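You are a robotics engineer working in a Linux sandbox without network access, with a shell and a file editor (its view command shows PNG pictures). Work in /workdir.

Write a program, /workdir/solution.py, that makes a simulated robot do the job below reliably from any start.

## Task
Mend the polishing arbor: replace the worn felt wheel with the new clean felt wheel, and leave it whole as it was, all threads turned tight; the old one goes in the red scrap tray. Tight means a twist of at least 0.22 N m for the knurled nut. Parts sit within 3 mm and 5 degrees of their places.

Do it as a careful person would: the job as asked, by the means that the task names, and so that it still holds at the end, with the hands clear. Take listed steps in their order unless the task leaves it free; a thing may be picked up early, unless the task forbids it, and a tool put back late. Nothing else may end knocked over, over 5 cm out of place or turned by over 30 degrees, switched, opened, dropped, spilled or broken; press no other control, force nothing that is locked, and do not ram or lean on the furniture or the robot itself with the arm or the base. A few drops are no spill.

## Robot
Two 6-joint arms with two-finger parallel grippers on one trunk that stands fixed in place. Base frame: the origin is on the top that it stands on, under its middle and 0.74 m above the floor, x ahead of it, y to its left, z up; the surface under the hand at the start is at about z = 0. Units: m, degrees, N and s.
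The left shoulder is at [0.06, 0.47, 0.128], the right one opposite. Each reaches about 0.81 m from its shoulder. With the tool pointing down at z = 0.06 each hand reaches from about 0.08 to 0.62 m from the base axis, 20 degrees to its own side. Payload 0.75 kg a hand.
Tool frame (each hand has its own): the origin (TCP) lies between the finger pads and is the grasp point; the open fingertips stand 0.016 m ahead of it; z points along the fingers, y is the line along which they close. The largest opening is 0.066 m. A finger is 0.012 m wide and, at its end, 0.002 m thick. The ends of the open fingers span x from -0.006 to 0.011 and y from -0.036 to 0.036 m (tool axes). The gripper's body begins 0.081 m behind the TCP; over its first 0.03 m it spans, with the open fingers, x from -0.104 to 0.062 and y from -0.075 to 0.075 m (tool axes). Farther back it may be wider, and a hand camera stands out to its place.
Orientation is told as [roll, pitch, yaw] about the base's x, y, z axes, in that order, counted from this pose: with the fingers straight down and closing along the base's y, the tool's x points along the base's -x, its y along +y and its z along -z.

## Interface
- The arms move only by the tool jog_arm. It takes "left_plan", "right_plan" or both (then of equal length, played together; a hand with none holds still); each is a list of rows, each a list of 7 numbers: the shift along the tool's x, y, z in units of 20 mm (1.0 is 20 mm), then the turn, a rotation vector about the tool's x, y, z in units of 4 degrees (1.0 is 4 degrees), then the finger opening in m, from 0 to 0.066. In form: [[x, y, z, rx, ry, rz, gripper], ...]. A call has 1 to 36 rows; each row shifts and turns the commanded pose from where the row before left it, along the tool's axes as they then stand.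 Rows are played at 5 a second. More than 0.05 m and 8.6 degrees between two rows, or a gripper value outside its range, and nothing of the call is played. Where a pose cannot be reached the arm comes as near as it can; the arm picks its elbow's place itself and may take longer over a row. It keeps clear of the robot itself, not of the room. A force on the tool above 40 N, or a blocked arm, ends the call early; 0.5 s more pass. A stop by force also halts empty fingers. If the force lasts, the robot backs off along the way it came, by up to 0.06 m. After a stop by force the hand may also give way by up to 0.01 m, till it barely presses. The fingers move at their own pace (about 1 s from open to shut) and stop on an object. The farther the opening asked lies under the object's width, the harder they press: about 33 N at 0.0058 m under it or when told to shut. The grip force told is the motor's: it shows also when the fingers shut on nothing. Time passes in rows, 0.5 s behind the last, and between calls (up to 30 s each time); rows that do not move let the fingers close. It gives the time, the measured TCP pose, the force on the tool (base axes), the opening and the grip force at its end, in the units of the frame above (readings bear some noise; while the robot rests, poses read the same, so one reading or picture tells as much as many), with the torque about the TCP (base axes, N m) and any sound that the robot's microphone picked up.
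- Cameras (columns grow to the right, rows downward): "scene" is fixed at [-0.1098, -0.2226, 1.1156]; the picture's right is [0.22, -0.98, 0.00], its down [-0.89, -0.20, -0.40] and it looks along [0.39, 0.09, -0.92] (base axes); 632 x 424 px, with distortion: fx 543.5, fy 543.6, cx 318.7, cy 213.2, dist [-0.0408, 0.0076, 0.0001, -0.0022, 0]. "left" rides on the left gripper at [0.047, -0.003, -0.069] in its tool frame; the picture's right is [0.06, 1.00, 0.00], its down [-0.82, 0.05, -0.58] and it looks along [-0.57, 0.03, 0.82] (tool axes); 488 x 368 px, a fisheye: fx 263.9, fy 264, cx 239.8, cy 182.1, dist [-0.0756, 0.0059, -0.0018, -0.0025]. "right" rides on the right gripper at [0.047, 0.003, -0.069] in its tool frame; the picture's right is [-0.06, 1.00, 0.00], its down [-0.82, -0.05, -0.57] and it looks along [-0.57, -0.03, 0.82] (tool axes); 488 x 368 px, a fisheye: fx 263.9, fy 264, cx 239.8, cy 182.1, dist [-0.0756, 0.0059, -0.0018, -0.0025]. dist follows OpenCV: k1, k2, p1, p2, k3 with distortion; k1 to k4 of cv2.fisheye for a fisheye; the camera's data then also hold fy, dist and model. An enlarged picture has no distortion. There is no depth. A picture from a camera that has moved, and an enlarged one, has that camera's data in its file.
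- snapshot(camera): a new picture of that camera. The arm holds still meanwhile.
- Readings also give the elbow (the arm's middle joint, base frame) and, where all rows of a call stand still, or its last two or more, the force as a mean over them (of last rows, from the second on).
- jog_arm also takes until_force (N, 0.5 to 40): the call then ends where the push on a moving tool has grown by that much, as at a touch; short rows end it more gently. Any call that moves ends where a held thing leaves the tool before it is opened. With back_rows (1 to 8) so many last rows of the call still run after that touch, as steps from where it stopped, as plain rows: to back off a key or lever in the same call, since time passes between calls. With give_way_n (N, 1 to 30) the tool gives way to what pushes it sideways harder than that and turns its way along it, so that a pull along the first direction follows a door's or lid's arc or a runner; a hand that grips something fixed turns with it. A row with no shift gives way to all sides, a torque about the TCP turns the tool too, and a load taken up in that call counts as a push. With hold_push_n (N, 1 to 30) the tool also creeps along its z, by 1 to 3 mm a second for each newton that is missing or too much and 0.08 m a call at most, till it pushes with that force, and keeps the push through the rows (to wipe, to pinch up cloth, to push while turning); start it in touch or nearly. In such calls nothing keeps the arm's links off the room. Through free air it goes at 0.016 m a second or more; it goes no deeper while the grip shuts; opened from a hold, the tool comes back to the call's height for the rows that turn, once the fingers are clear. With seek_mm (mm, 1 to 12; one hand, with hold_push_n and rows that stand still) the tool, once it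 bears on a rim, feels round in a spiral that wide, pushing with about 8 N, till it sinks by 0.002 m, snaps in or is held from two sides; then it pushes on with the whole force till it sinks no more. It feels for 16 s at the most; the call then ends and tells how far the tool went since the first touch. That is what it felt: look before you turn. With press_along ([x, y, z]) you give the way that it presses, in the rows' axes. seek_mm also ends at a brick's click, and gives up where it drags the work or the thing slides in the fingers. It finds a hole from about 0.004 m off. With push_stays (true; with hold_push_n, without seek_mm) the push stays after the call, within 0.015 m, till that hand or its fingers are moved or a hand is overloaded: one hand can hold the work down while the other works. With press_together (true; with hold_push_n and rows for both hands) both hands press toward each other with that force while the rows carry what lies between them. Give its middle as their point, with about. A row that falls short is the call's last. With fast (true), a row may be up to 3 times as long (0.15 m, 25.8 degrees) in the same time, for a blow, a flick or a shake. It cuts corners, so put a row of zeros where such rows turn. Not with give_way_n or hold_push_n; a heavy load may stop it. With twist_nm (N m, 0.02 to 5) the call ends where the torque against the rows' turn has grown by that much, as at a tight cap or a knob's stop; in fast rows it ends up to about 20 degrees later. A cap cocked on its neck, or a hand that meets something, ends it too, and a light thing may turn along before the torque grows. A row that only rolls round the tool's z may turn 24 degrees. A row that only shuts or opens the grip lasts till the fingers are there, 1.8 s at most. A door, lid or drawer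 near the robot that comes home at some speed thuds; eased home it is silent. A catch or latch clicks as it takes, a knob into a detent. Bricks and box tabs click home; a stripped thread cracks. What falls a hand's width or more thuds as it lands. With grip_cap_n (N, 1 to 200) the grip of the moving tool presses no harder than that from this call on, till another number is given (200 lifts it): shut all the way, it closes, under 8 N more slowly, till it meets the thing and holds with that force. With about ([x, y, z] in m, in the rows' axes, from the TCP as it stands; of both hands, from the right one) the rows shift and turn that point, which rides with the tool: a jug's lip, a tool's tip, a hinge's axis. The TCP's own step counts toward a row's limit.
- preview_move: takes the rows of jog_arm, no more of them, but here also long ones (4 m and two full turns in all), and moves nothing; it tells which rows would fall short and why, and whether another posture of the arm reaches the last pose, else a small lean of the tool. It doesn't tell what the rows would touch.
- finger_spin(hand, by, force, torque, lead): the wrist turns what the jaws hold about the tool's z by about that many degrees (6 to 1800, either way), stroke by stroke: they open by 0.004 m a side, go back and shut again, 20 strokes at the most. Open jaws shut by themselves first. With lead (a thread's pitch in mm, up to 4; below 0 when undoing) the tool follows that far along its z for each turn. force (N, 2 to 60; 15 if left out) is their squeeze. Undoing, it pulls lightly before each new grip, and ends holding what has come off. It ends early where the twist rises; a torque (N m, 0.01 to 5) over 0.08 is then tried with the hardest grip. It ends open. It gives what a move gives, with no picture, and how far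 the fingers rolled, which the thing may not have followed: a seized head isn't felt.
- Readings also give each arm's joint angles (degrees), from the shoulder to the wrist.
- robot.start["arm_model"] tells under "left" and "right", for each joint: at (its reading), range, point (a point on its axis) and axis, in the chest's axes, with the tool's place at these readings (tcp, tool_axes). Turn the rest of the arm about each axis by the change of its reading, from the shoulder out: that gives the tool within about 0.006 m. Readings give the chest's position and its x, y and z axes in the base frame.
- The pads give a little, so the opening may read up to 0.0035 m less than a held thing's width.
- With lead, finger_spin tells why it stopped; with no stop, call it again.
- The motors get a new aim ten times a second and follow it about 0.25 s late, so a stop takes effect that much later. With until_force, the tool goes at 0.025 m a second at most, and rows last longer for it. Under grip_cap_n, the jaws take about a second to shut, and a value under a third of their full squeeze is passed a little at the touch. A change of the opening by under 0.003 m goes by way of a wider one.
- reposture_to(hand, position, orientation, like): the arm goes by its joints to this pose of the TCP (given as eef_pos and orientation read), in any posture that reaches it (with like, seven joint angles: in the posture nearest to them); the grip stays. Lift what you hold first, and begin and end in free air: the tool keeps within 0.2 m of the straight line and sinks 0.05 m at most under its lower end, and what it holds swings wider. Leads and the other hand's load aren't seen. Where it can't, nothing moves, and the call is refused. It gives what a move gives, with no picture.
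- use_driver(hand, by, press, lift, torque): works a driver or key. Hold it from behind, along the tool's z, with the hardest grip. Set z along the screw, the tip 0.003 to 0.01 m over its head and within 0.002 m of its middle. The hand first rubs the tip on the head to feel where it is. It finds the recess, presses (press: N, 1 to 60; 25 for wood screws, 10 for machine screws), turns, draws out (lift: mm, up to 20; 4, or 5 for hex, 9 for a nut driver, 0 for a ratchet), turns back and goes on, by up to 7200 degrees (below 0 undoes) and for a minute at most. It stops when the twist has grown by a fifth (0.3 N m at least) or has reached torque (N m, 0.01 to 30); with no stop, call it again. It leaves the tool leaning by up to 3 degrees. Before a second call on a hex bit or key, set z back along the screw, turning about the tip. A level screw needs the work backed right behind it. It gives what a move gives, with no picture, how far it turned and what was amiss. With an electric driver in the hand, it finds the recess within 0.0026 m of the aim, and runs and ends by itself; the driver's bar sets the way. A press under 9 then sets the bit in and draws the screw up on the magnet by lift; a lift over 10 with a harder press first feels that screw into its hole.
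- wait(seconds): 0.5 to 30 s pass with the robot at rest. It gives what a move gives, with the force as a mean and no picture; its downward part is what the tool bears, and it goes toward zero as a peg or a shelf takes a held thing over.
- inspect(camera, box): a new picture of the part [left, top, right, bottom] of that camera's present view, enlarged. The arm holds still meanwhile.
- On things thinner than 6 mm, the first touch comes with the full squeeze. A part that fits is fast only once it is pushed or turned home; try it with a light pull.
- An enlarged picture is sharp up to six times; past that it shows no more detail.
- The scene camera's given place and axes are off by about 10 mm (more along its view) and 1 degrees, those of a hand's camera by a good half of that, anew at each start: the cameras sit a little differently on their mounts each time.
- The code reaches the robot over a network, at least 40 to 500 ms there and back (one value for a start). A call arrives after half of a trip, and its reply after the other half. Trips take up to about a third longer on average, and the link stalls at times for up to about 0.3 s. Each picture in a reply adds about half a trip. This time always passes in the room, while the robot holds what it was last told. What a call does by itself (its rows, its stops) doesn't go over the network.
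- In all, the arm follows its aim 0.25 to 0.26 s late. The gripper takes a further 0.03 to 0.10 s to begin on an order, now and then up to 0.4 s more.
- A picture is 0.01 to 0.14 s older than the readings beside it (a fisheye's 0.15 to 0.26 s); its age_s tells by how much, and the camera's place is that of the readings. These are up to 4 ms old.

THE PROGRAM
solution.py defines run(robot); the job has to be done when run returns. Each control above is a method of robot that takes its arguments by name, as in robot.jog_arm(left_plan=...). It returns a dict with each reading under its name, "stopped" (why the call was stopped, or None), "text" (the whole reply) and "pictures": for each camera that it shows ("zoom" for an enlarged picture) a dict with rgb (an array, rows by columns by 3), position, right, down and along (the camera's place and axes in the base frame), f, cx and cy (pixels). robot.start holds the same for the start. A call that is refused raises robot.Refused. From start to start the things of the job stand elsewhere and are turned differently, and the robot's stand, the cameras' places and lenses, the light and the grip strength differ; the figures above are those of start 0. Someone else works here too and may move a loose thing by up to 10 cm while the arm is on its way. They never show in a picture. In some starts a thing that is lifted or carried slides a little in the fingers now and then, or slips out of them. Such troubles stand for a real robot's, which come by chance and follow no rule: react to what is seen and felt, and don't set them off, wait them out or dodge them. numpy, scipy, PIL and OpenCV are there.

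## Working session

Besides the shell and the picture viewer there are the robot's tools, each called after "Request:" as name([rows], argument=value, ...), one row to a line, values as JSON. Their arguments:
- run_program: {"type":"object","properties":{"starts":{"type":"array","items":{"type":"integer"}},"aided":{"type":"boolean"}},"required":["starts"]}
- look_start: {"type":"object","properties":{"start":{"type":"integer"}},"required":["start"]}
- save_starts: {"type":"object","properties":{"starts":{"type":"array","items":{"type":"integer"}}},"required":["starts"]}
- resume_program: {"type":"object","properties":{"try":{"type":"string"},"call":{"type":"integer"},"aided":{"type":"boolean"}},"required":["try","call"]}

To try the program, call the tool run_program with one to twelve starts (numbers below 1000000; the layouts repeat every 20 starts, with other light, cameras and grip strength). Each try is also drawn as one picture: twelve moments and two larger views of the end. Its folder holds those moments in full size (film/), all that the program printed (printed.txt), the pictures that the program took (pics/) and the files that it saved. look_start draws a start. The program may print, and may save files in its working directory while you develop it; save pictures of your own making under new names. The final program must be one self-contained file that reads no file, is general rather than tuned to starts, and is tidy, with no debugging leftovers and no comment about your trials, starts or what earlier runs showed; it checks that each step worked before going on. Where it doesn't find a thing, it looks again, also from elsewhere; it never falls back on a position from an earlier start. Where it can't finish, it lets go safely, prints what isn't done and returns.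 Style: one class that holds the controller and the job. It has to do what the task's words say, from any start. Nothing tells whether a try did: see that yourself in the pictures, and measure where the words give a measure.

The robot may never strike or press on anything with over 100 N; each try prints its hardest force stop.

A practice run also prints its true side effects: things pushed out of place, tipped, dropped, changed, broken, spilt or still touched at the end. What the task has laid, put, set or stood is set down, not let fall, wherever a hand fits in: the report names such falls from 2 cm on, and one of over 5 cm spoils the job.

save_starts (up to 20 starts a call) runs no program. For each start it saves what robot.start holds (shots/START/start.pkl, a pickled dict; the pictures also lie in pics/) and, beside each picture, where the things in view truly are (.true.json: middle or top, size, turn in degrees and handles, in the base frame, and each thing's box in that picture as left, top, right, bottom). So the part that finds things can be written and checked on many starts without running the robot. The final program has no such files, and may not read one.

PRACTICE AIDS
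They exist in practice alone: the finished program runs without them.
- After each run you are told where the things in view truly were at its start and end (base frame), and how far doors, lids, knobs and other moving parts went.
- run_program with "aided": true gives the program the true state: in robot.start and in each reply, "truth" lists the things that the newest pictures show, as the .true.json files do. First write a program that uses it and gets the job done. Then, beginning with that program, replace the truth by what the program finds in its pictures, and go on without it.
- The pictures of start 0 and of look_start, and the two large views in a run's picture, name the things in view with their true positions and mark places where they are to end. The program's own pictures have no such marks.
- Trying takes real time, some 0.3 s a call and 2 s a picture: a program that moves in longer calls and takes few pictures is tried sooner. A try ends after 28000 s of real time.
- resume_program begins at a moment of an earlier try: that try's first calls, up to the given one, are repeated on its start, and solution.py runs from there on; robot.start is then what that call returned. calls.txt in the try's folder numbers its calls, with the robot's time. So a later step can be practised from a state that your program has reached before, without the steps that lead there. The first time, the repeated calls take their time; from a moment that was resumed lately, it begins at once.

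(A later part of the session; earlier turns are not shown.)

```bash
cd /workdir; cat dev/p1_head.py
```

```text
"""Replace the felt wheel of a polishing arbor.

The arms' readings are only a rough guide, so every fine move is steered by fitting the
parts' outlines to a hand camera's picture.  Lengths are in metres, angles in radians.
"""
from collections import namedtuple
from itertools import product
from types import SimpleNamespace

import cv2
import numpy as np
from scipy.ndimage import gaussian_filter
from scipy.spatial.transform import Rotation

inv, norm, rad = np.linalg.inv, np.linalg.norm, np.radians

# The robot
HANDS = ("left", "right")
OTHER = dict(zip(HANDS, HANDS[::-1]))
JOINTS = [0, 1, 3, 4, 5, 6]
DOWN = np.diag([-1.0, 1.0, -1.0])
UP = np.array([0.0, 0.0, 1.0])
OPEN = 0.066
TIP = 0.016
PAD = np.array([0.001, 0, 0.009])     # the middle of the grip, in the tool's frame
REACH = 0.555                         # from shoulder to wrist, short of a straight elbow
BODY = (-0.104, -0.075, -0.25), (0.075, 0.075, -0.06)  # the gripper's body, in the tool's frame
LEANS = rad(np.arange(0, 46, 2))
SWINGS = rad(sorted(range(-90, 91, 10), key=abs))
ROOM = 0.014                          # what a finger needs beside it
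TOUCH = 12                            # N, more than the joints' friction shows as a push
CLEAR = 0.19                          # the TCP's height on the way from place to place
MEETING = 0.29, 0, 0.29               # where one hand takes a thing from the other
# Places from which a hand looks about: a heading towards the middle, a distance from its
# shoulder, and how much farther round its camera faces.
PARKING = rad(14), 0.26, 0
LOOKOUTS = ((rad(55), 0.33, 0), (rad(95), 0.28, 0), (rad(25), 0.31, 0),
            (rad(45), 0.36, rad(80)), (rad(70), 0.28, rad(100)), (rad(80), 0.34, rad(-75)))
# A finger's outline as the hand camera sees it; y counts from the finger's inner face.
FINGER = np.array([[13.9, 13.2, -10], [8.8, 1.5, 16], [8.8, -0.1, 16],
                   [-1.2, -0.1, 16], [-10.7, 2.5, -10]]) / 1000

# The parts
FLANGE_TOP, WHEEL_HEIGHT, FELT_HEIGHT, NUT_HEIGHT, KNURL = 0.073, 0.044, 0.029, 0.017, 0.0125
NUT_SEAT = FLANGE_TOP + WHEEL_HEIGHT
STUD_TOP, THREAD = 0.128, 0.010
SHAFT_HEIGHT = 0.042                  # of the thick part of the spindle, over the flange
WHEEL_RADIUS, NUT_RADIUS, BOSS_RADIUS, HOLE_RADIUS = 0.05, 0.0208, 0.0163, 0.00635
PIN_OFFSET, PIN_HEIGHT = 0.0165, 0.010
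STROKE = rad(288)                     # one turn of the wrist
LEAD = 0.00175 * STROKE / (2 * np.pi)  # and how far it moves the nut
TIGHT = 0.32                          # N m, well over the 0.22 that is asked for
FIRM = 0.46                           # N m, the twist at which the nut is turned no farther

# The bench
BENCH = np.mgrid[0:0.5:25j, -0.5:0.5:50j, 0:0:1j].reshape(3, -1).T
WOOD = np.array([140.0, 113.0, 81.0])  # its colour, by which pictures are balanced
GLARE = 240                           # brighter pixels have lost their colour


class Trouble(Exception):
    """A step did not work and cannot be put right."""


class Setback(Exception):
    """A step did not work this time, and can be begun again."""


# ---------------------------------------------------------------- poses

def pose(position=(0, 0, 0), axes=np.eye(3)):
    T = np.eye(4)
    T[:3, :3], T[:3, 3] = axes, position
    return T


def turn(vector):
    return Rotation.from_rotvec(vector).as_matrix()


def turn_vector(axes):
    return Rotation.from_matrix(axes).as_rotvec()


def yawed(angle):
    return turn(UP * angle)


def apply(T, points):
    return np.asarray(points) @ T[:3, :3].T + T[:3, 3]


def raised(T, height):
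    return pose(UP * height) @ T


def difference(A, B):
    """The shift and turn, in base axes, that take pose B to pose A."""
    return np.r_[A[:3, 3] - B[:3, 3], turn_vector(A[:3, :3] @ B[:3, :3].T)]


def nudged(T, change):
    return pose(T[:3, 3] + change[:3], turn(change[3:]) @ T[:3, :3])


def steps(A, B):
    """Poses that lead from A to B, no farther apart than a row of the arm may go."""
    change = difference(B, A)
    count = 1 + int(max(norm(change[:3]) / 0.045, norm(change[3:]) / rad(8.4)))
    return [nudged(A, change * k / count) for k in range(1, count + 1)]


def wrap(angle, period=2 * np.pi):
    return (angle + period / 2) % period - period / 2


def yaw_of(axes):
    """The share of a rotation that is about the vertical."""
    q = Rotation.from_matrix(axes).as_quat()
    return wrap(2 * np.arctan2(q[2], q[3]))


def tilt_of(T):
    return np.arccos(np.clip(T[2, 2], -1, 1))


def askew(T):
    return tilt_of(T) > rad(10)


def levelled(T):
    return pose(T[:3, 3], yawed(yaw_of(T[:3, :3])))


def tool_axes(yaw, lean=0.0):
    """Fingers down, then leant about their closing line so that the wrist falls back."""
    return yawed(yaw) @ turn([0, -lean, 0]) @ DOWN


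# ---------------------------------------------------------------- shapes

# A convex outline.  tint: how the colour changes from outside to inside (None: anyhow);
# colour: given for a solid body, which hides those listed after it; weight: how much its
# edges count in a fit; above: the height from which they count.
Outline = namedtuple("Outline", "name points tint colour weight above", defaults=(None, None, 1.0, -1.0))
DARKER, BRIGHTER, BLUER = (-0.6, -0.6, -0.6), (0, 0, 1), (-1, 0, 1)


def rings(*profile, centre=(0, 0), count=60):
    angle = np.linspace(0, 2 * np.pi, count, endpoint=False)
    return np.vstack([np.c_[centre[0] + r * np.cos(angle), centre[1] + r * np.sin(angle),
                            np.full(count, z)] for r, z in profile])


def slab(x, y, corner, *heights):
    return np.array([[sx * a, sy * b, z] for z in heights for sx in (1, -1) for sy in (1, -1)
                     for a, b in ((x, y - corner), (x - corner, y))])


def placed(shape, T):
    return [part._replace(points=apply(T, part.points)) for part in shape]


def recoloured(shape, **colours):
    return [part._replace(colour=colours.get(part.colour, part.colour)) for part in shape]


def underside(wheel):
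    """A wheel's shape when it lies hub down."""
    hub, felt = placed(wheel, FLIP)
    return [Outline("mouth", rings((0.0087, WHEEL_HEIGHT)), DARKER),
            Outline("middle", rings((0.02, WHEEL_HEIGHT)), None, felt.colour, 0.0),
            felt, Outline("hub", hub.points, weight=0.0)]


def points_of(shape):
    return np.vstack([part.points for part in shape])


NUT = [Outline("hole", rings((HOLE_RADIUS, NUT_HEIGHT - 0.0005))),
       Outline("face", rings((NUT_RADIUS, NUT_HEIGHT)), None, "grey"),
       Outline("knurl", rings((0.021, 0.004), (0.021, NUT_HEIGHT)), None, "any", 0.0),
       Outline("foot", rings((BOSS_RADIUS, 0)), weight=0.0)]
UPTURNED_NUT = [Outline("boss", rings((BOSS_RADIUS, NUT_HEIGHT))),
                Outline("face", rings((NUT_RADIUS, KNURL), (BOSS_RADIUS, NUT_HEIGHT - 0.0005)),
                        None, "grey")]
HUB_HOLES = [Outline("bore", rings((0.0083, WHEEL_HEIGHT)), DARKER)] + [
    Outline("pin hole", rings((0.0036, WHEEL_HEIGHT), centre=(x, 0), count=24), DARKER)
    for x in (PIN_OFFSET, -PIN_OFFSET)]
HUB = Outline("hub", rings((0.0239, FELT_HEIGHT), (0.0239, WHEEL_HEIGHT)), BLUER, "blue")
FELT = Outline("felt", rings((0.0466, 0), (WHEEL_RADIUS, 0.0034), (WHEEL_RADIUS, 0.0256),
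                             (0.0466, FELT_HEIGHT)), None, "dark")
WORN_WHEEL = [HUB, FELT]
CLEAN_WHEEL = [HUB, FELT._replace(tint=BRIGHTER, colour="pale")]
FLIP = pose(WHEEL_HEIGHT * UP, DOWN)  # turns a wheel over where it lies
HELD_OUT_WHEEL = [HUB, FELT._replace(colour=None)]  # in the shade, and not against the bench
PLATE = [Outline("screw", rings((0.0057, 0.012), (0.0057, 0.016), centre=(x, y), count=24),
                 (0, -1, -1)) for x in (0.043, -0.043) for y in (0.058, -0.058)] + [
    Outline("plate", np.vstack([slab(0.0599, 0.0748, 0.012, 0, 0.011),
                                slab(0.0589, 0.0738, 0.012, 0.012)]), (-1, 1, 0), "teal", 1.0, 0.008)]
STUD = Outline("stud", rings((0.0057, NUT_SEAT), (0.0057, STUD_TOP - 0.0007), (0.005, STUD_TOP)),
               DARKER, "any")
SPINDLE = [STUD,
           Outline("shaft", rings((0.008, FLANGE_TOP), (0.008, FLANGE_TOP + SHAFT_HEIGHT)), None, "any", 0.0),
           Outline("flange", rings((0.0301, FLANGE_TOP)), None, "grey"),
           Outline("housing", rings((0.034, 0.012), (0.034, 0.042), (0.03, FLANGE_TOP)), None, "any", 0.0)]
TRAY = [Outline("tray", slab(0.085, 0.08, 0.005, 0.002, 0.03), (1, -1, -1), "red")]

# marker: the part whose colour gives the thing away; floor: the height that the fingertips
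# come down to; width: the gap between the fingers that hold it; perches: heights at which
# it can rest on the spindle; centre: where the tool has its axis; opening: the widest gap that fits.
Thing = namedtuple("Thing", "shape marker floor width perches centre opening",
                   defaults=(None, None, (), PAD, OPEN))
BY_HUB = "hub", FELT_HEIGHT + 0.003, 0.0465, (FLANGE_TOP, FLANGE_TOP + 0.02, NUT_SEAT)
BY_BORE_AND_RIM = "felt", WHEEL_HEIGHT - 0.007, 0.044, (), (0.0035, 0.0275, 0.013), 0.051
THINGS = {"nut": Thing(NUT, "face", 0.004, 0.0405, (NUT_SEAT + THREAD, NUT_SEAT)),
          "worn wheel": Thing(WORN_WHEEL, *BY_HUB),
          "clean wheel": Thing(CLEAN_WHEEL, *BY_HUB),
          "tray": Thing(TRAY, "tray")}
HUB_DOWN = {"worn wheel": Thing(underside(WORN_WHEEL), *BY_BORE_AND_RIM),
            "clean wheel": Thing(underside(CLEAN_WHEEL), *BY_BORE_AND_RIM)}


# ---------------------------------------------------------------- pictures

def project(view, points):
    p = apply(inv(view.camera), points)
    return p[:, :2] / np.maximum(p[:, 2:], 0.005) * view.f + view.centre


def on_plane(view, pixels, height):
    """The points at this height that show at these pixels."""
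    rays = np.insert((np.asarray(pixels) - view.centre) / view.f, 2, 1, axis=-1) @ view.camera[:3, :3].T
    return view.camera[:3, 3] + rays * (height - view.camera[2, 3]) / np.minimum(rays[..., 2:], -1e-3)


def cover(view, bodies, margin=0):
    """The mask of the pixels that these convex bodies cover."""
    mask = np.zeros(view.image.shape[:2], np.uint8)
    for points in bodies:
        hull = cv2.convexHull(np.clip(project(view, points), -9999, 9999).round().astype(np.int32))
        cv2.fillConvexPoly(mask, hull, 1)
        if margin:
            cv2.polylines(mask, [hull], True, 1, 2 * margin)
    return mask > 0


def balanced(image, wood):
    """A picture in which this colour of the bench has become WOOD; what is overexposed stays white."""
    gains = (WOOD / wood).astype(np.float32)
    return np.minimum(image * gains, GLARE * gains.min())


def colours(image):
    """Masks of the colours that tell the things apart."""
    r, g, b = cv2.GaussianBlur(image, (0, 0), 0.7).transpose(2, 0, 1)
    total = r + g + b + 30
    red = (r - np.maximum(g, b)) / total > 0.25
    wood = ((r - b) / total > 0.1) & ((r - g) / total > 0.03) & (total > 130) & ~red
    plain = (abs(r - b) / total < 0.09) & (abs(r - g) / total < 0.04)
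    blue = (b - np.maximum(r, g)) / total > 0.12
    teal = ((g - r) / total > 0.05) & ((b - g) / total < 0.06)
    return dict(red=red, wood=wood, blue=blue, teal=teal, unpainted=~(red | blue | teal),
                pale=plain & (b > 85), dark=plain & (b <= 85), grey=plain, any=total > 0)


def prepare(view):
    """Add a picture's colour masks to it, sharp and softened."""
    view.colours = colours(view.image)
    view.patches = {name: cv2.GaussianBlur(mask * np.float32(60), (0, 0), 2)
                    for name, mask in view.colours.items()}
    view.patches["pale"] = view.patches["dark"] = view.patches["grey"]  # shadows are no edges
    view.colours["grey"] &= ~view.glare
    return view


def blobs(mask, least=12):
    """The middle and the area of each of a mask's patches, the largest first."""
    _, _, stats, middles = cv2.connectedComponentsWithStats(mask.astype(np.uint8))
    area = stats[1:, cv2.CC_STAT_AREA]
    return [(middles[i + 1], area[i]) for i in np.argsort(-area)[:12] if area[i] >= least]


def showing(view, points):
    """The rows and columns of those points that are in the picture and not hidden."""
    pixels = project(view, points)
    column, row = pixels[((pixels >= 0) & (pixels < view.hidden.shape[::-1])).all(axis=1)].astype(int).T
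    seen = ~view.hidden[row, column]
    return row[seen], column[seen]


def bareness(view, spot, doubt=0):
    """The share of the bench around a spot that shows bare; where little shows, it tends to doubt."""
    pixels = showing(view, rings((0.02, 0), (0.04, 0), (0.06, 0), centre=spot, count=24))
    bare = view.colours["wood"][pixels] | view.glare[pixels]
    return (bare.sum() + doubt * max(12 - len(bare), 0)) / max(len(bare), 12)


def trace(view, part, T):
    """Evenly spread points on a part's outline, with its outward normals in the picture."""
    pixels = project(view, apply(T, part.points))
    if part.name == "finger":
        a, b = np.arange(len(pixels) - 1), np.arange(1, len(pixels))
    else:
        a = cv2.convexHull(pixels.astype(np.float32), returnPoints=False)[:, 0]
        b = np.roll(a, -1)
    along = pixels[b] - pixels[a]
    length = norm(along, axis=1) + 1e-9
    ends = np.r_[0, np.cumsum(length)]
    count = int(np.clip(ends[-1] / 4, 16, 240))
    s = (np.arange(count) + 0.5) * ends[-1] / count
    k = np.searchsorted(ends, s) - 1
    share = ((s - ends[k]) / length[k])[:, None]
    return (part.points[a[k]] * (1 - share) + part.points[b[k]] * share,
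            along[k, ::-1] * [1, -1] / length[k, None], ends[-1])


def find_edges(image, pixels, normals, tint, reach):
    """How far along each normal the best edge lies, and how strong it is."""
    s = np.arange(-reach - 1, reach + 1.01, 0.5)
    grid = (pixels[:, None] + normals[:, None] * s[None, :, None]).astype(np.float32)
    values = np.atleast_3d(cv2.remap(image, grid[..., 0], grid[..., 1], cv2.INTER_LINEAR,
                                     borderMode=cv2.BORDER_REPLICATE))
    step = values[:, :-2] - values[:, 2:]
    step = norm(step, axis=2) if tint is None else step @ np.array(tint, float)
    s = s[1:-1]
    k = np.argmax((step * np.exp(-0.5 * (s / reach) ** 2))[:, 1:-1], axis=1) + 1
    before, peak, after = (step[np.arange(len(k)), k + i] for i in (-1, 0, 1))
    fine = np.clip((before - after) / np.minimum(before - 2 * peak + after, -1e-6), -2, 2) / 4
    return s[k] + fine, np.where((peak >= before) & (peak >= after), peak, 0)


def match(view, shape, T, reach, rough):
    """Pair a shape's visible outline points with edges: if rough, those of colour patches."""
    hidden, size = view.hidden.copy(), np.array(view.image.shape[1::-1])
    found = []
    for part in shape:
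        if part.colour not in (None, "any") if rough else part.weight:
            points, normals, length = trace(view, part, T)
            pixels = project(view, apply(T, points))
            column, row = np.clip(pixels, 0, size - 1).astype(int).T
            seen = ((pixels > 3) & (pixels < size - 4)).all(axis=1) & ~hidden[row, column]
            seen &= points[:, 2] > part.above
            image, tint = (view.patches[part.colour], [1]) if rough else (view.image, part.tint)
            offset, strength = find_edges(image, pixels, normals, tint, min(reach, max(2, length / 8)))
            found.append([x[seen] for x in (
                points, normals, pixels + normals * offset[:, None],
                (part.weight or 0.3) * (strength > 3), np.full(len(seen), part.name))])
        if part.colour:
            hidden |= cover(view, [apply(T, part.points)], 2)
    return [np.concatenate(x) for x in zip(*found)]


def regions(view, shape, T):
    """The pixels in which each solid part of a shape shows."""
    hidden, masks = view.hidden.copy(), {}
    for part in shape:
        if part.colour:
            masks[part.name] = cover(view, [apply(T, part.points)]) & ~hidden
            hidden |= masks[part.name]
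    return masks


def fit(view, shape, guess, reach, slack, by_colour=False):
    """Fit a shape's outlines to a picture, starting from a guess at its pose.

    slack is how far the guess may be off in place, tilt and yaw.  The result holds the pose,
    score (the share of the visible outline that lies on edges), scores (the same for each
    part), weakest (the same for the direction in which it is least) and fill (the least share
    of any part that has the right colour).
    """
    middle = pose(UP * points_of(shape)[:, 2].max())
    prior = 1 / np.array([slack[0]] * 3 + [slack[1]] * 2 + [slack[2]]) ** 2
    T = guess
    for reach in [r for r in (reach, reach, 0.7 * reach, 0.5 * reach) if r > 6] + [6, 5, 4, 3, 2.5]:
        points, normals, edges, weights, names = match(view, shape, T, reach, by_colour and reach > 6)
        scale = reach / (3 if reach > 6 else 5)
        for _ in range(4):
            world = apply(T, points)
            p = apply(inv(view.camera), world)
            miss = ((project(view, world) - edges) * normals).sum(axis=1)
            slope = np.c_[normals, -(normals * p[:, :2]).sum(axis=1) / p[:, 2]]
            slope = slope * view.f / p[:, 2:] @ view.camera[:3, :3].T
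            J = np.c_[slope, np.cross(world - (T @ middle)[:3, 3], slope)]
            w = weights / (scale ** 2 + miss ** 2)
            change = np.linalg.solve(
                J.T @ (J * w[:, None]) + np.diag(prior),
                J.T @ (w * miss) + prior * difference(T @ middle, guess @ middle))
            T = nudged(T @ middle, -change) @ inv(middle)
    good = (abs(miss) < np.maximum(1, 0.0002 * view.f / p[:, 2])) & (weights > 0)
    shares = np.linalg.eigvals(inv(normals.T @ normals + np.eye(2)) @ normals[good].T @ normals[good])
    masks = regions(view, shape, T)
    fills = [view.colours[part.colour][masks[part.name]].mean()
             for part in shape if part.colour and masks[part.name].sum() > 12]
    return SimpleNamespace(
        pose=T, score=good.sum() / max(len(good), 30),
        weakest=shares.real.min(), fill=min(fills, default=0),
        scores={part.name: good[names == part.name].sum() / max(sum(names == part.name), 15)
                for part in shape})


def best_of(results):
    return max(results, key=lambda result: result.score)


def register(view, shape, guess, slack):
    """The best fit from several beginnings: by colour and by edges, with a long reach and a short."""
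    rough = fit(view, shape, guess, 30, slack, by_colour=True)
    starts = (guess, 30), (guess, 6), (pose(rough.pose[:3, 3], guess[:3, :3]), 15)
    return best_of([rough] + [fit(view, shape, *start, slack) for start in starts])


def convincing(view, result):
    """Whether a fit shows the thing.  The nut must be round, and show its hole or, upturned, its boss."""
    scores = result.scores
    if "face" in scores and (result.weakest < 0.18 or scores.get("hole", 1) < 0.15
                             or scores.get("boss", 1) < 0.45):
        return False
    return result.score > (0.35 if view.name == "scene" else 0.5) and result.fill > 0.35


def turned_to_holes(view, T):
    """A wheel's pose, turned about its axis so that the pin holes lie on the darkest spots."""
    def brightness(T):
        pixels = project(view, apply(T, points_of(HUB_HOLES[1:]) * 0.7 + 0.3 * np.repeat(
            [part.points.mean(axis=0) for part in HUB_HOLES[1:]], 24, axis=0)))
        return cv2.remap(view.image[..., 2], *pixels.T[:, None].astype(np.float32), cv2.INTER_LINEAR).mean()
    return min((T @ pose(axes=yawed(angle)) for angle in rad(np.arange(-90, 90, 2))), key=brightness)


def candidates(view, shape, guess, marker, possible=lambda points: True):
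    """The guess, slid over the bench so that the marker part covers each patch of its colour."""
    part = next(part for part in shape if part.name == marker)
    top = part.points[part.points[:, 2] == part.points[:, 2].max()].mean(axis=0)
    height = apply(guess, top)[2]
    mask = view.colours[part.colour] & ~view.hidden
    mask[mask] = possible(on_plane(view, np.argwhere(mask)[:, ::-1], height))
    for blob, area in blobs(mask):
        T = pose(on_plane(view, blob, height) - apply(guess, top)) @ guess
        rows, columns = np.nonzero(regions(view, shape, T)[marker])
        if 0.35 < area / (len(rows) + 1) < 2.5:
            yield pose(on_plane(view, blob, height)
                       - on_plane(view, (columns.mean(), rows.mean()), height)) @ T


def fallen_wheels(view, shape, marker):
    """The likeliest pose of a wheel that may lean on something, if there is a clear one."""
    guesses = [np.eye(4)] + [pose(0.035 * UP, yawed(heading) @ turn([0, rad(45), 0]))
                             for heading in rad(range(0, 360, 30))]
    results = [fit(view, shape, start, 12 if view.name == "scene" else 30, (0.02, 0.2, 0.1), True)
               for guess in guesses for start in candidates(view, shape, guess, marker)]
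    clear = [result for result in results
             if result.score > 0.7 and result.fill > 0.5 and result.scores.get("mouth", 1) > 0.7]
    return [best_of(clear).pose] if clear else []


def edge_field(view, blur):
    """A picture's edges as complex numbers: up to 1 in size, at twice the angle of the normal."""
    across, down = (cv2.Sobel(view.image, cv2.CV_32F, *order, scale=1 / 8) for order in ((1, 0), (0, 1)))
    field = ((across + 1j * down) ** 2).sum(axis=2)
    field *= ~view.hidden / (abs(field) + 12)
    return gaussian_filter(field, blur), gaussian_filter(abs(field), blur)


def nut_likeness(view, field, middles, axes, profile):
    """How well the nut's face, hole and far rim lie on edges, with its face at each of these middles."""
    spokes = rings((1, 0), count=20) @ axes.T
    points = middles[:, None] + rings(*profile, count=20) @ axes.T
    pixels = (project(view, points.reshape(-1, 3)) @ [1, 1j]).reshape(-1, 3, 20)
    along = np.roll(pixels, 1, axis=2) - np.roll(pixels, -1, axis=2)
    edges = field[np.clip(pixels.imag + 0.5, 0, field.shape[0] - 1).astype(int),
                  np.clip(pixels.real + 0.5, 0, field.shape[1] - 1).astype(int)]
    hits = -(edges * along.conj() / along).real
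    hits[:, 2] *= 2 * ((view.camera[:3, 3] - middles) @ spokes.T > 0)
    return hits.mean(axis=2) @ [1, 0.6, 0.8] + 0.6 * hits.mean(axis=2).min(axis=1)


def stray_nuts(view, possible, count=3):
    """The likeliest poses of a nut that may lie at any tilt, found by its edges alone."""
    field, (bent, edgy) = edge_field(view, 0.8)[0], edge_field(view, 3)
    unpainted = gaussian_filter(view.colours["unpainted"] * 1.0, 7) > 0.7
    seeds = 2 * np.argwhere(((edgy - abs(bent) > 0.1) & unpainted)[::2, ::2])[:, ::-1]
    points = np.vstack([on_plane(view, seeds, height) for height in (0.022, 0.05, 0.098, 0.123)])
    found = []
    for tilt in (0, 15, 30, 45, 65, 90):
        middles = points[possible(points, propped=0 < tilt < 90)]
        sights = view.camera[:3, 3] - middles
        least = np.maximum(0.25 * norm(sights, axis=1), 1.6 * norm(sights, axis=1) ** 2)
        for heading in np.linspace(0, 2 * np.pi, 1 + tilt // 3, endpoint=False):
            axes = yawed(heading) @ turn([0, rad(tilt), 0])
            plain = middles[sights @ axes[:, 2] > least]  # neither edge on nor far off
            for radius, depth in ((NUT_RADIUS, KNURL), (BOSS_RADIUS, NUT_HEIGHT)) if len(plain) else []:
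                profile = (radius, 0), (HOLE_RADIUS, 0), (NUT_RADIUS, -depth)
                likeness = nut_likeness(view, field, plain, axes, profile)
                found += [(likeness[i], plain[i], axes) for i in np.argsort(-likeness)[:3]]
    found.sort(key=lambda guess: -guess[0])
    while found and count:
        _, middle, axes = found[0]
        yield pose(middle, axes) @ pose(-NUT_HEIGHT * UP)
        apart = norm(project(view, [guess[1] for guess in found]) - project(view, [middle]), axis=1)
        found, count = [guess for guess, gap in zip(found, apart) if gap > 12], count - 1
```

```bash
cd /workdir; cat dev/p2_ctrl.py
```

```text
class ArborJob:
    """Drives both arms and carries out the repair."""

    def __init__(self, robot):
        self.robot = robot
        self.now = robot.start
        self.at_rest = True
        self.lenses = {name: {k: v for k, v in picture.items() if k != "rgb"}
                       | {"size": picture["rgb"].shape[1::-1]}
                       for name, picture in robot.start["pictures"].items()}
        self.woods = {}               # the bench's colour as each camera sees it
        self.scene = self.camera_pose(self.lenses["scene"])
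        self.places = {}              # the poses of the things that are not in a hand
        self.stack = {"nut": NUT_SEAT, "worn wheel": FLANGE_TOP}  # what is on the spindle, how high
        self.seat = None              # a wheel's pose on the flange, with its holes on the pins
        self.upturned = False         # whether the nut last showed its underside
        self.hub_down = set()         # the wheels that have fallen on their hubs
        self.bench = None             # a picture of the whole bench
        self.bad_spots = []           # where the nut has lain awkwardly
        self.knocks = 0               # how often a hand has met something on its way
        self.arms = {}
        for hand in HANDS:
            model = robot.start["arm_model"][hand]
            chest = np.array(robot.start["chest position"])
            self.arms[hand] = SimpleNamespace(
                zero=rad(model["at"])[JOINTS], limits=rad(model["range"])[JOINTS],
                points=np.array(model["point"])[JOINTS] + chest,
                axes=np.array(model["axis"])[JOINTS],
                tool=pose(model["tcp"] + chest,
                          Rotation.from_matrix(np.transpose(model["tool_axes"])).as_matrix()),
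                mount=inv(self.reading(hand)) @ self.camera_pose(self.lenses[hand]),
                command=self.reading(hand), opening=OPEN,
                load=None,            # the thing that it is handling
                held=None,            # that thing's pose in the tool's frame, while it is gripped
                sag=np.zeros(6),      # by how much each joint's command has to lead it at rest
                error=np.zeros(6))    # from the tool's pose as read to its pose as seen

    # ------------------------------------------------------------ readings and the arm's model

    def reading(self, hand):
        angles = Rotation.from_euler("xyz", self.now[hand + "_orientation"], degrees=True)
        return pose(self.now[hand + "_eef_pos"], angles.as_matrix() @ DOWN)

    def tool(self, hand):
        """The tool's pose, corrected by what the hand's camera last saw."""
        return nudged(self.reading(hand), self.arms[hand].error)

    def joints(self, hand):
        return rad(self.now[hand + "_joint angles"])[JOINTS]

    def gap(self, hand):
        return self.now[hand + "_finger_gap"]

    def push(self, hand):
        """The upward force on the tool."""
        return self.now[hand + "_contact_force"][2]

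    def twist(self, hand):
        """The torque that resists a clockwise turn of the tool."""
        return -self.reading(hand)[:3, 2] @ self.now[hand + "_wrist_torque"]

    def stretch(self, hand, T):
        """How far the wrist is from the shoulder with the tool at this pose."""
        return norm(apply(T, [0, 0, -0.2]) - self.arms[hand].points[1])

    def bearing(self, hand, position):
        """The direction and the level distance from the hand's shoulder."""
        x, y = (position - self.arms[hand].points[1])[:2]
        return np.arctan2(y, x), np.hypot(x, y)

    def forward(self, hand, joints):
        """The tool's pose and Jacobian at these joint angles."""
        arm, T, axes, points = self.arms[hand], np.eye(4), [], []
        for axis, point, angle in zip(arm.axes, arm.points, joints - arm.zero):
            axes.append(T[:3, :3] @ axis)
            points.append(apply(T, point))
            R = cv2.Rodrigues(axis * angle)[0]
            T = T @ pose(point - R @ point, R)
        T = T @ arm.tool
        return T, np.c_[np.cross(axes, T[:3, 3] - points), axes].T

    def inverse(self, hand, goal, joints):
        """Joint angles for a pose, found from nearby ones, and the Jacobian there."""
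        for _ in range(20):
            T, J = self.forward(hand, joints)
            step = np.linalg.solve(J.T @ J + 1e-6 * np.eye(6), J.T @ difference(goal, T))
            joints = joints + step / max(1, norm(step) / 0.3)
            if norm(step) < 1e-4:
                break
        return joints, J

    def friction(self, hand):
        """How far each joint's command must lead it, beyond its sag, before it moves."""
        reach = self.bearing(hand, self.reading(hand)[:3, 3])[1]
        return rad([0.1, 1.4 * reach, 0.22, 0.15, 0.12, 0.15])

    # ------------------------------------------------------------ motion

    def path(self, hand, start, goal, count):
        """Poses on a line, eased at the ends, turning the way the wrist can.

        The line bends round the shoulder, lest the elbow swing out behind it.
        """
        ends, shoulder = [], self.arms[hand].points[1, :2]
        for T in (start, goal):
            axes = T[:3, :3] @ DOWN
            heading, distance = self.bearing(hand, T[:3, 3])
            yaw = heading + wrap(yaw_of(axes) - heading)
            ends.append(np.r_[T[:3, 3], yaw, turn_vector(yawed(-yaw) @ axes), min(distance, 0.3)])
        span = ends[1] - ends[0]
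        count = int(max(count, np.ceil(1.4 * norm(span[3:7]) / rad(7.5))))
        t = np.arange(1, count + 1) / count
        between = ends[0] + np.outer(t - 0.4 * np.sin(2 * np.pi * t) / (2 * np.pi), span)
        out = between[:, :2] - shoulder
        between[:, :2] = shoulder + out * np.maximum(1, between[:, 7] / norm(out, axis=1))[:, None]
        return [pose(x[:3], yawed(x[3]) @ turn(x[4:7]) @ DOWN) for x in between]

    def play(self, hand, commands, **options):
        """Send commanded poses as rows.  Returns why the arm stopped early, if it did."""
        arm, stopped = self.arms[hand], None
        for first in range(0, len(commands), 36):
            batch = commands[first:first + 36]
            rows = [np.r_[step[:3, 3] / 0.02, turn_vector(step[:3, :3]) / rad(4), arm.opening].tolist()
                    for step in inv([arm.command, *batch[:-1]]) @ batch]
            self.now = self.robot.jog_arm(**{hand + "_plan": rows}, **options)
            self.at_rest, arm.command = False, batch[-1]
            if self.now["stopped"]:
                arm.command, stopped = self.reading(hand), self.now["stopped"]
                break
            if "out of reach" in self.now["text"]:  # the rows end there, and the arm holds its pose
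                lead = self.forward(hand, self.joints(hand))[1] @ arm.sag
                arm.command, stopped = nudged(self.reading(hand), lead), "out of reach"
                break
        if arm.held is not None and abs(self.gap(hand) - self.thing(arm.load).width) > 0.005:
            arm.held = None
            raise Setback(f"the {arm.load} slipped out of the fingers")
        return stopped

    def move(self, hand, goal, speed=0.12, free=True, **options):
        """Go to a pose, each joint's command leading it by its sag and friction.

        Returns why it stopped early, if it did.  A free move is one that should touch nothing.
        """
        arm, start = self.arms[hand], self.reading(hand)
        goal = nudged(goal, -arm.error)
        joints = self.inverse(hand, start, self.joints(hand))[0]
        band, commands = self.friction(hand), []
        path = self.path(hand, start, goal, max(1, np.ceil(5 * norm(difference(goal, start)[:3]) / speed)))
        for T in path:
            ahead, J = self.inverse(hand, T, joints)
            side = np.clip((ahead - joints) * len(path) / rad(0.08), -1, 1)
            commands.append(nudged(T, J @ (arm.sag + side * band)))
            joints = ahead
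        commands = [T for A, B in zip([arm.command, *commands], commands) for T in steps(A, B)]
        stopped = self.play(hand, commands + commands[-1:] * (len(path) > 3), **options)
        if free and self.push(hand) > TOUCH:
            return "touch"
        if free and not stopped and self.stretch(hand, goal) < REACH + 0.04:
            short = np.linalg.solve(J.T @ J + 1e-4 * np.eye(6), J.T @ difference(goal, self.reading(hand)))
            if abs(arm.sag + short).max() < rad(4):
                arm.sag += 0.6 * np.clip(short, -0.03, 0.03)
            else:  # that is no sag: at a joint's end, the arm has left out a part of its rows
                arm.command, arm.sag = self.reading(hand), np.zeros(6)
        return stopped

    def settle(self, hand, goal, within=0.0005, speed=0.06, tries=8):
        """Move, and correct until the readings are at the pose."""
        for _ in range(tries):
            stopped = self.move(hand, goal, speed)
            miss = difference(goal, self.tool(hand))
            if stopped or (norm(miss[:2]) < within and abs(miss[2]) < 2 * within
                           and norm(miss[3:]) < 20 * within):
                return stopped
        return None

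    def grip(self, hand, opening, **options):
        self.arms[hand].opening = float(opening)
        self.play(hand, [self.arms[hand].command] * 3, **options)
        return self.gap(hand)

    # ------------------------------------------------------------ cameras

    @staticmethod
    def camera_pose(lens):
        axes = np.column_stack([lens["right"], lens["down"], lens["along"]])
        return pose(lens["position"], Rotation.from_matrix(axes).as_matrix())

    def eye(self, name):
        return self.tool(name) @ self.arms[name].mount if name in HANDS else self.scene

    def fingers(self, hand, length=1.0):
        """Both fingers' outlines in the tool's frame."""
        outline = FINGER.copy()
        outline[[0, 4]] += (FINGER[[0, 4]] - FINGER[[1, 3]]) * (length - 1)
        outline[:, 1] += self.gap(hand) / 2
        return [outline[::-1], outline * [1, -1, 1]]

    def look(self, name, points=None):
        """An undistorted picture, enlarged to hold the given points."""
        if not self.at_rest:  # pictures lag behind the readings
            self.now, self.at_rest = self.robot.wait(seconds=0.5), True
        lens, camera = self.lenses[name], self.eye(name)
        size = np.array(lens["size"])
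        box = np.array([0, 0, *size]) if name == "scene" else np.r_[0.14, 0, 0.86, 0.75] * [*size, *size]
        if points is not None:
            p = apply(inv(camera), points)
            off_axis = norm(p[:, :2], axis=1) + 1e-9
            angle = np.arctan2(off_axis, p[:, 2])
            radius = (angle * (1 + lens["dist"][0] * angle ** 2) if lens["model"] == "fisheye"
                      else np.tan(np.minimum(angle, 1.2)))
            pixels = p[:, :2] * (lens["f"] * radius / off_axis)[:, None] + [lens["cx"], lens["cy"]]
            low = np.clip(pixels.min(axis=0) - 10, box[:2], box[2:] - 60)
            box = np.r_[low, np.clip(pixels.max(axis=0) + 10, low + 60, box[2:])]
        picture = self.robot.inspect(camera=name, box=[int(x) for x in box])["pictures"]["zoom"]
        image = cv2.GaussianBlur(picture["rgb"].astype(np.float32), (0, 0), 0.8)
        view = SimpleNamespace(name=name, image=image, glare=image.max(axis=2) > GLARE, camera=camera,
                               f=picture["f"], centre=np.array([picture["cx"], picture["cy"]]))
        view.hidden = cover(view, [apply(self.tool(name), finger) for finger in self.fingers(name, 2.6)]
                            if name in HANDS else [], 4)
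        if name not in self.woods:
            self.woods[name] = np.median(image[showing(view, BENCH)], axis=0)
        wood = colours(balanced(image, self.woods[name]))["wood"] & ~view.glare
        if wood.mean() > 0.15:
            self.woods[name] = np.median(image[wood], axis=0)
        view.image = balanced(image, self.woods[name])
        return prepare(view)

    def calibrate(self, hand):
        """Find how the camera really sits on the hand, from the open fingers in its picture."""
        around = np.vstack([*self.fingers(hand, 1.3), [0.02, 0, TIP]])
        view = self.look(hand, apply(self.tool(hand), around))
        view.hidden[:] = False
        arm, tool = self.arms[hand], self.tool(hand)
        shape = [Outline("finger", points, (-0.6, -0.6, -0.3)) for points in self.fingers(hand)]
        shifts = (0, 0, 0), (0.006, 0, 0), (-0.006, 0, 0), (0, 0.006, 0), (0, -0.006, 0)
        best = best_of(fit(view, shape, tool @ pose(shift), 30, (0.01, 0.01, 0.01)) for shift in shifts)
        if best.score > 0.7:
            arm.mount = inv(best.pose) @ view.camera
        return best.score > 0.7

    def anchor(self, name, seen, known):
        """Correct a camera's pose so that a thing it has seen is where it is known to be."""
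        if name in HANDS:
            self.arms[name].error = difference(known @ inv(seen) @ self.tool(name), self.reading(name))
        else:
            self.scene = known @ inv(seen) @ self.scene
```

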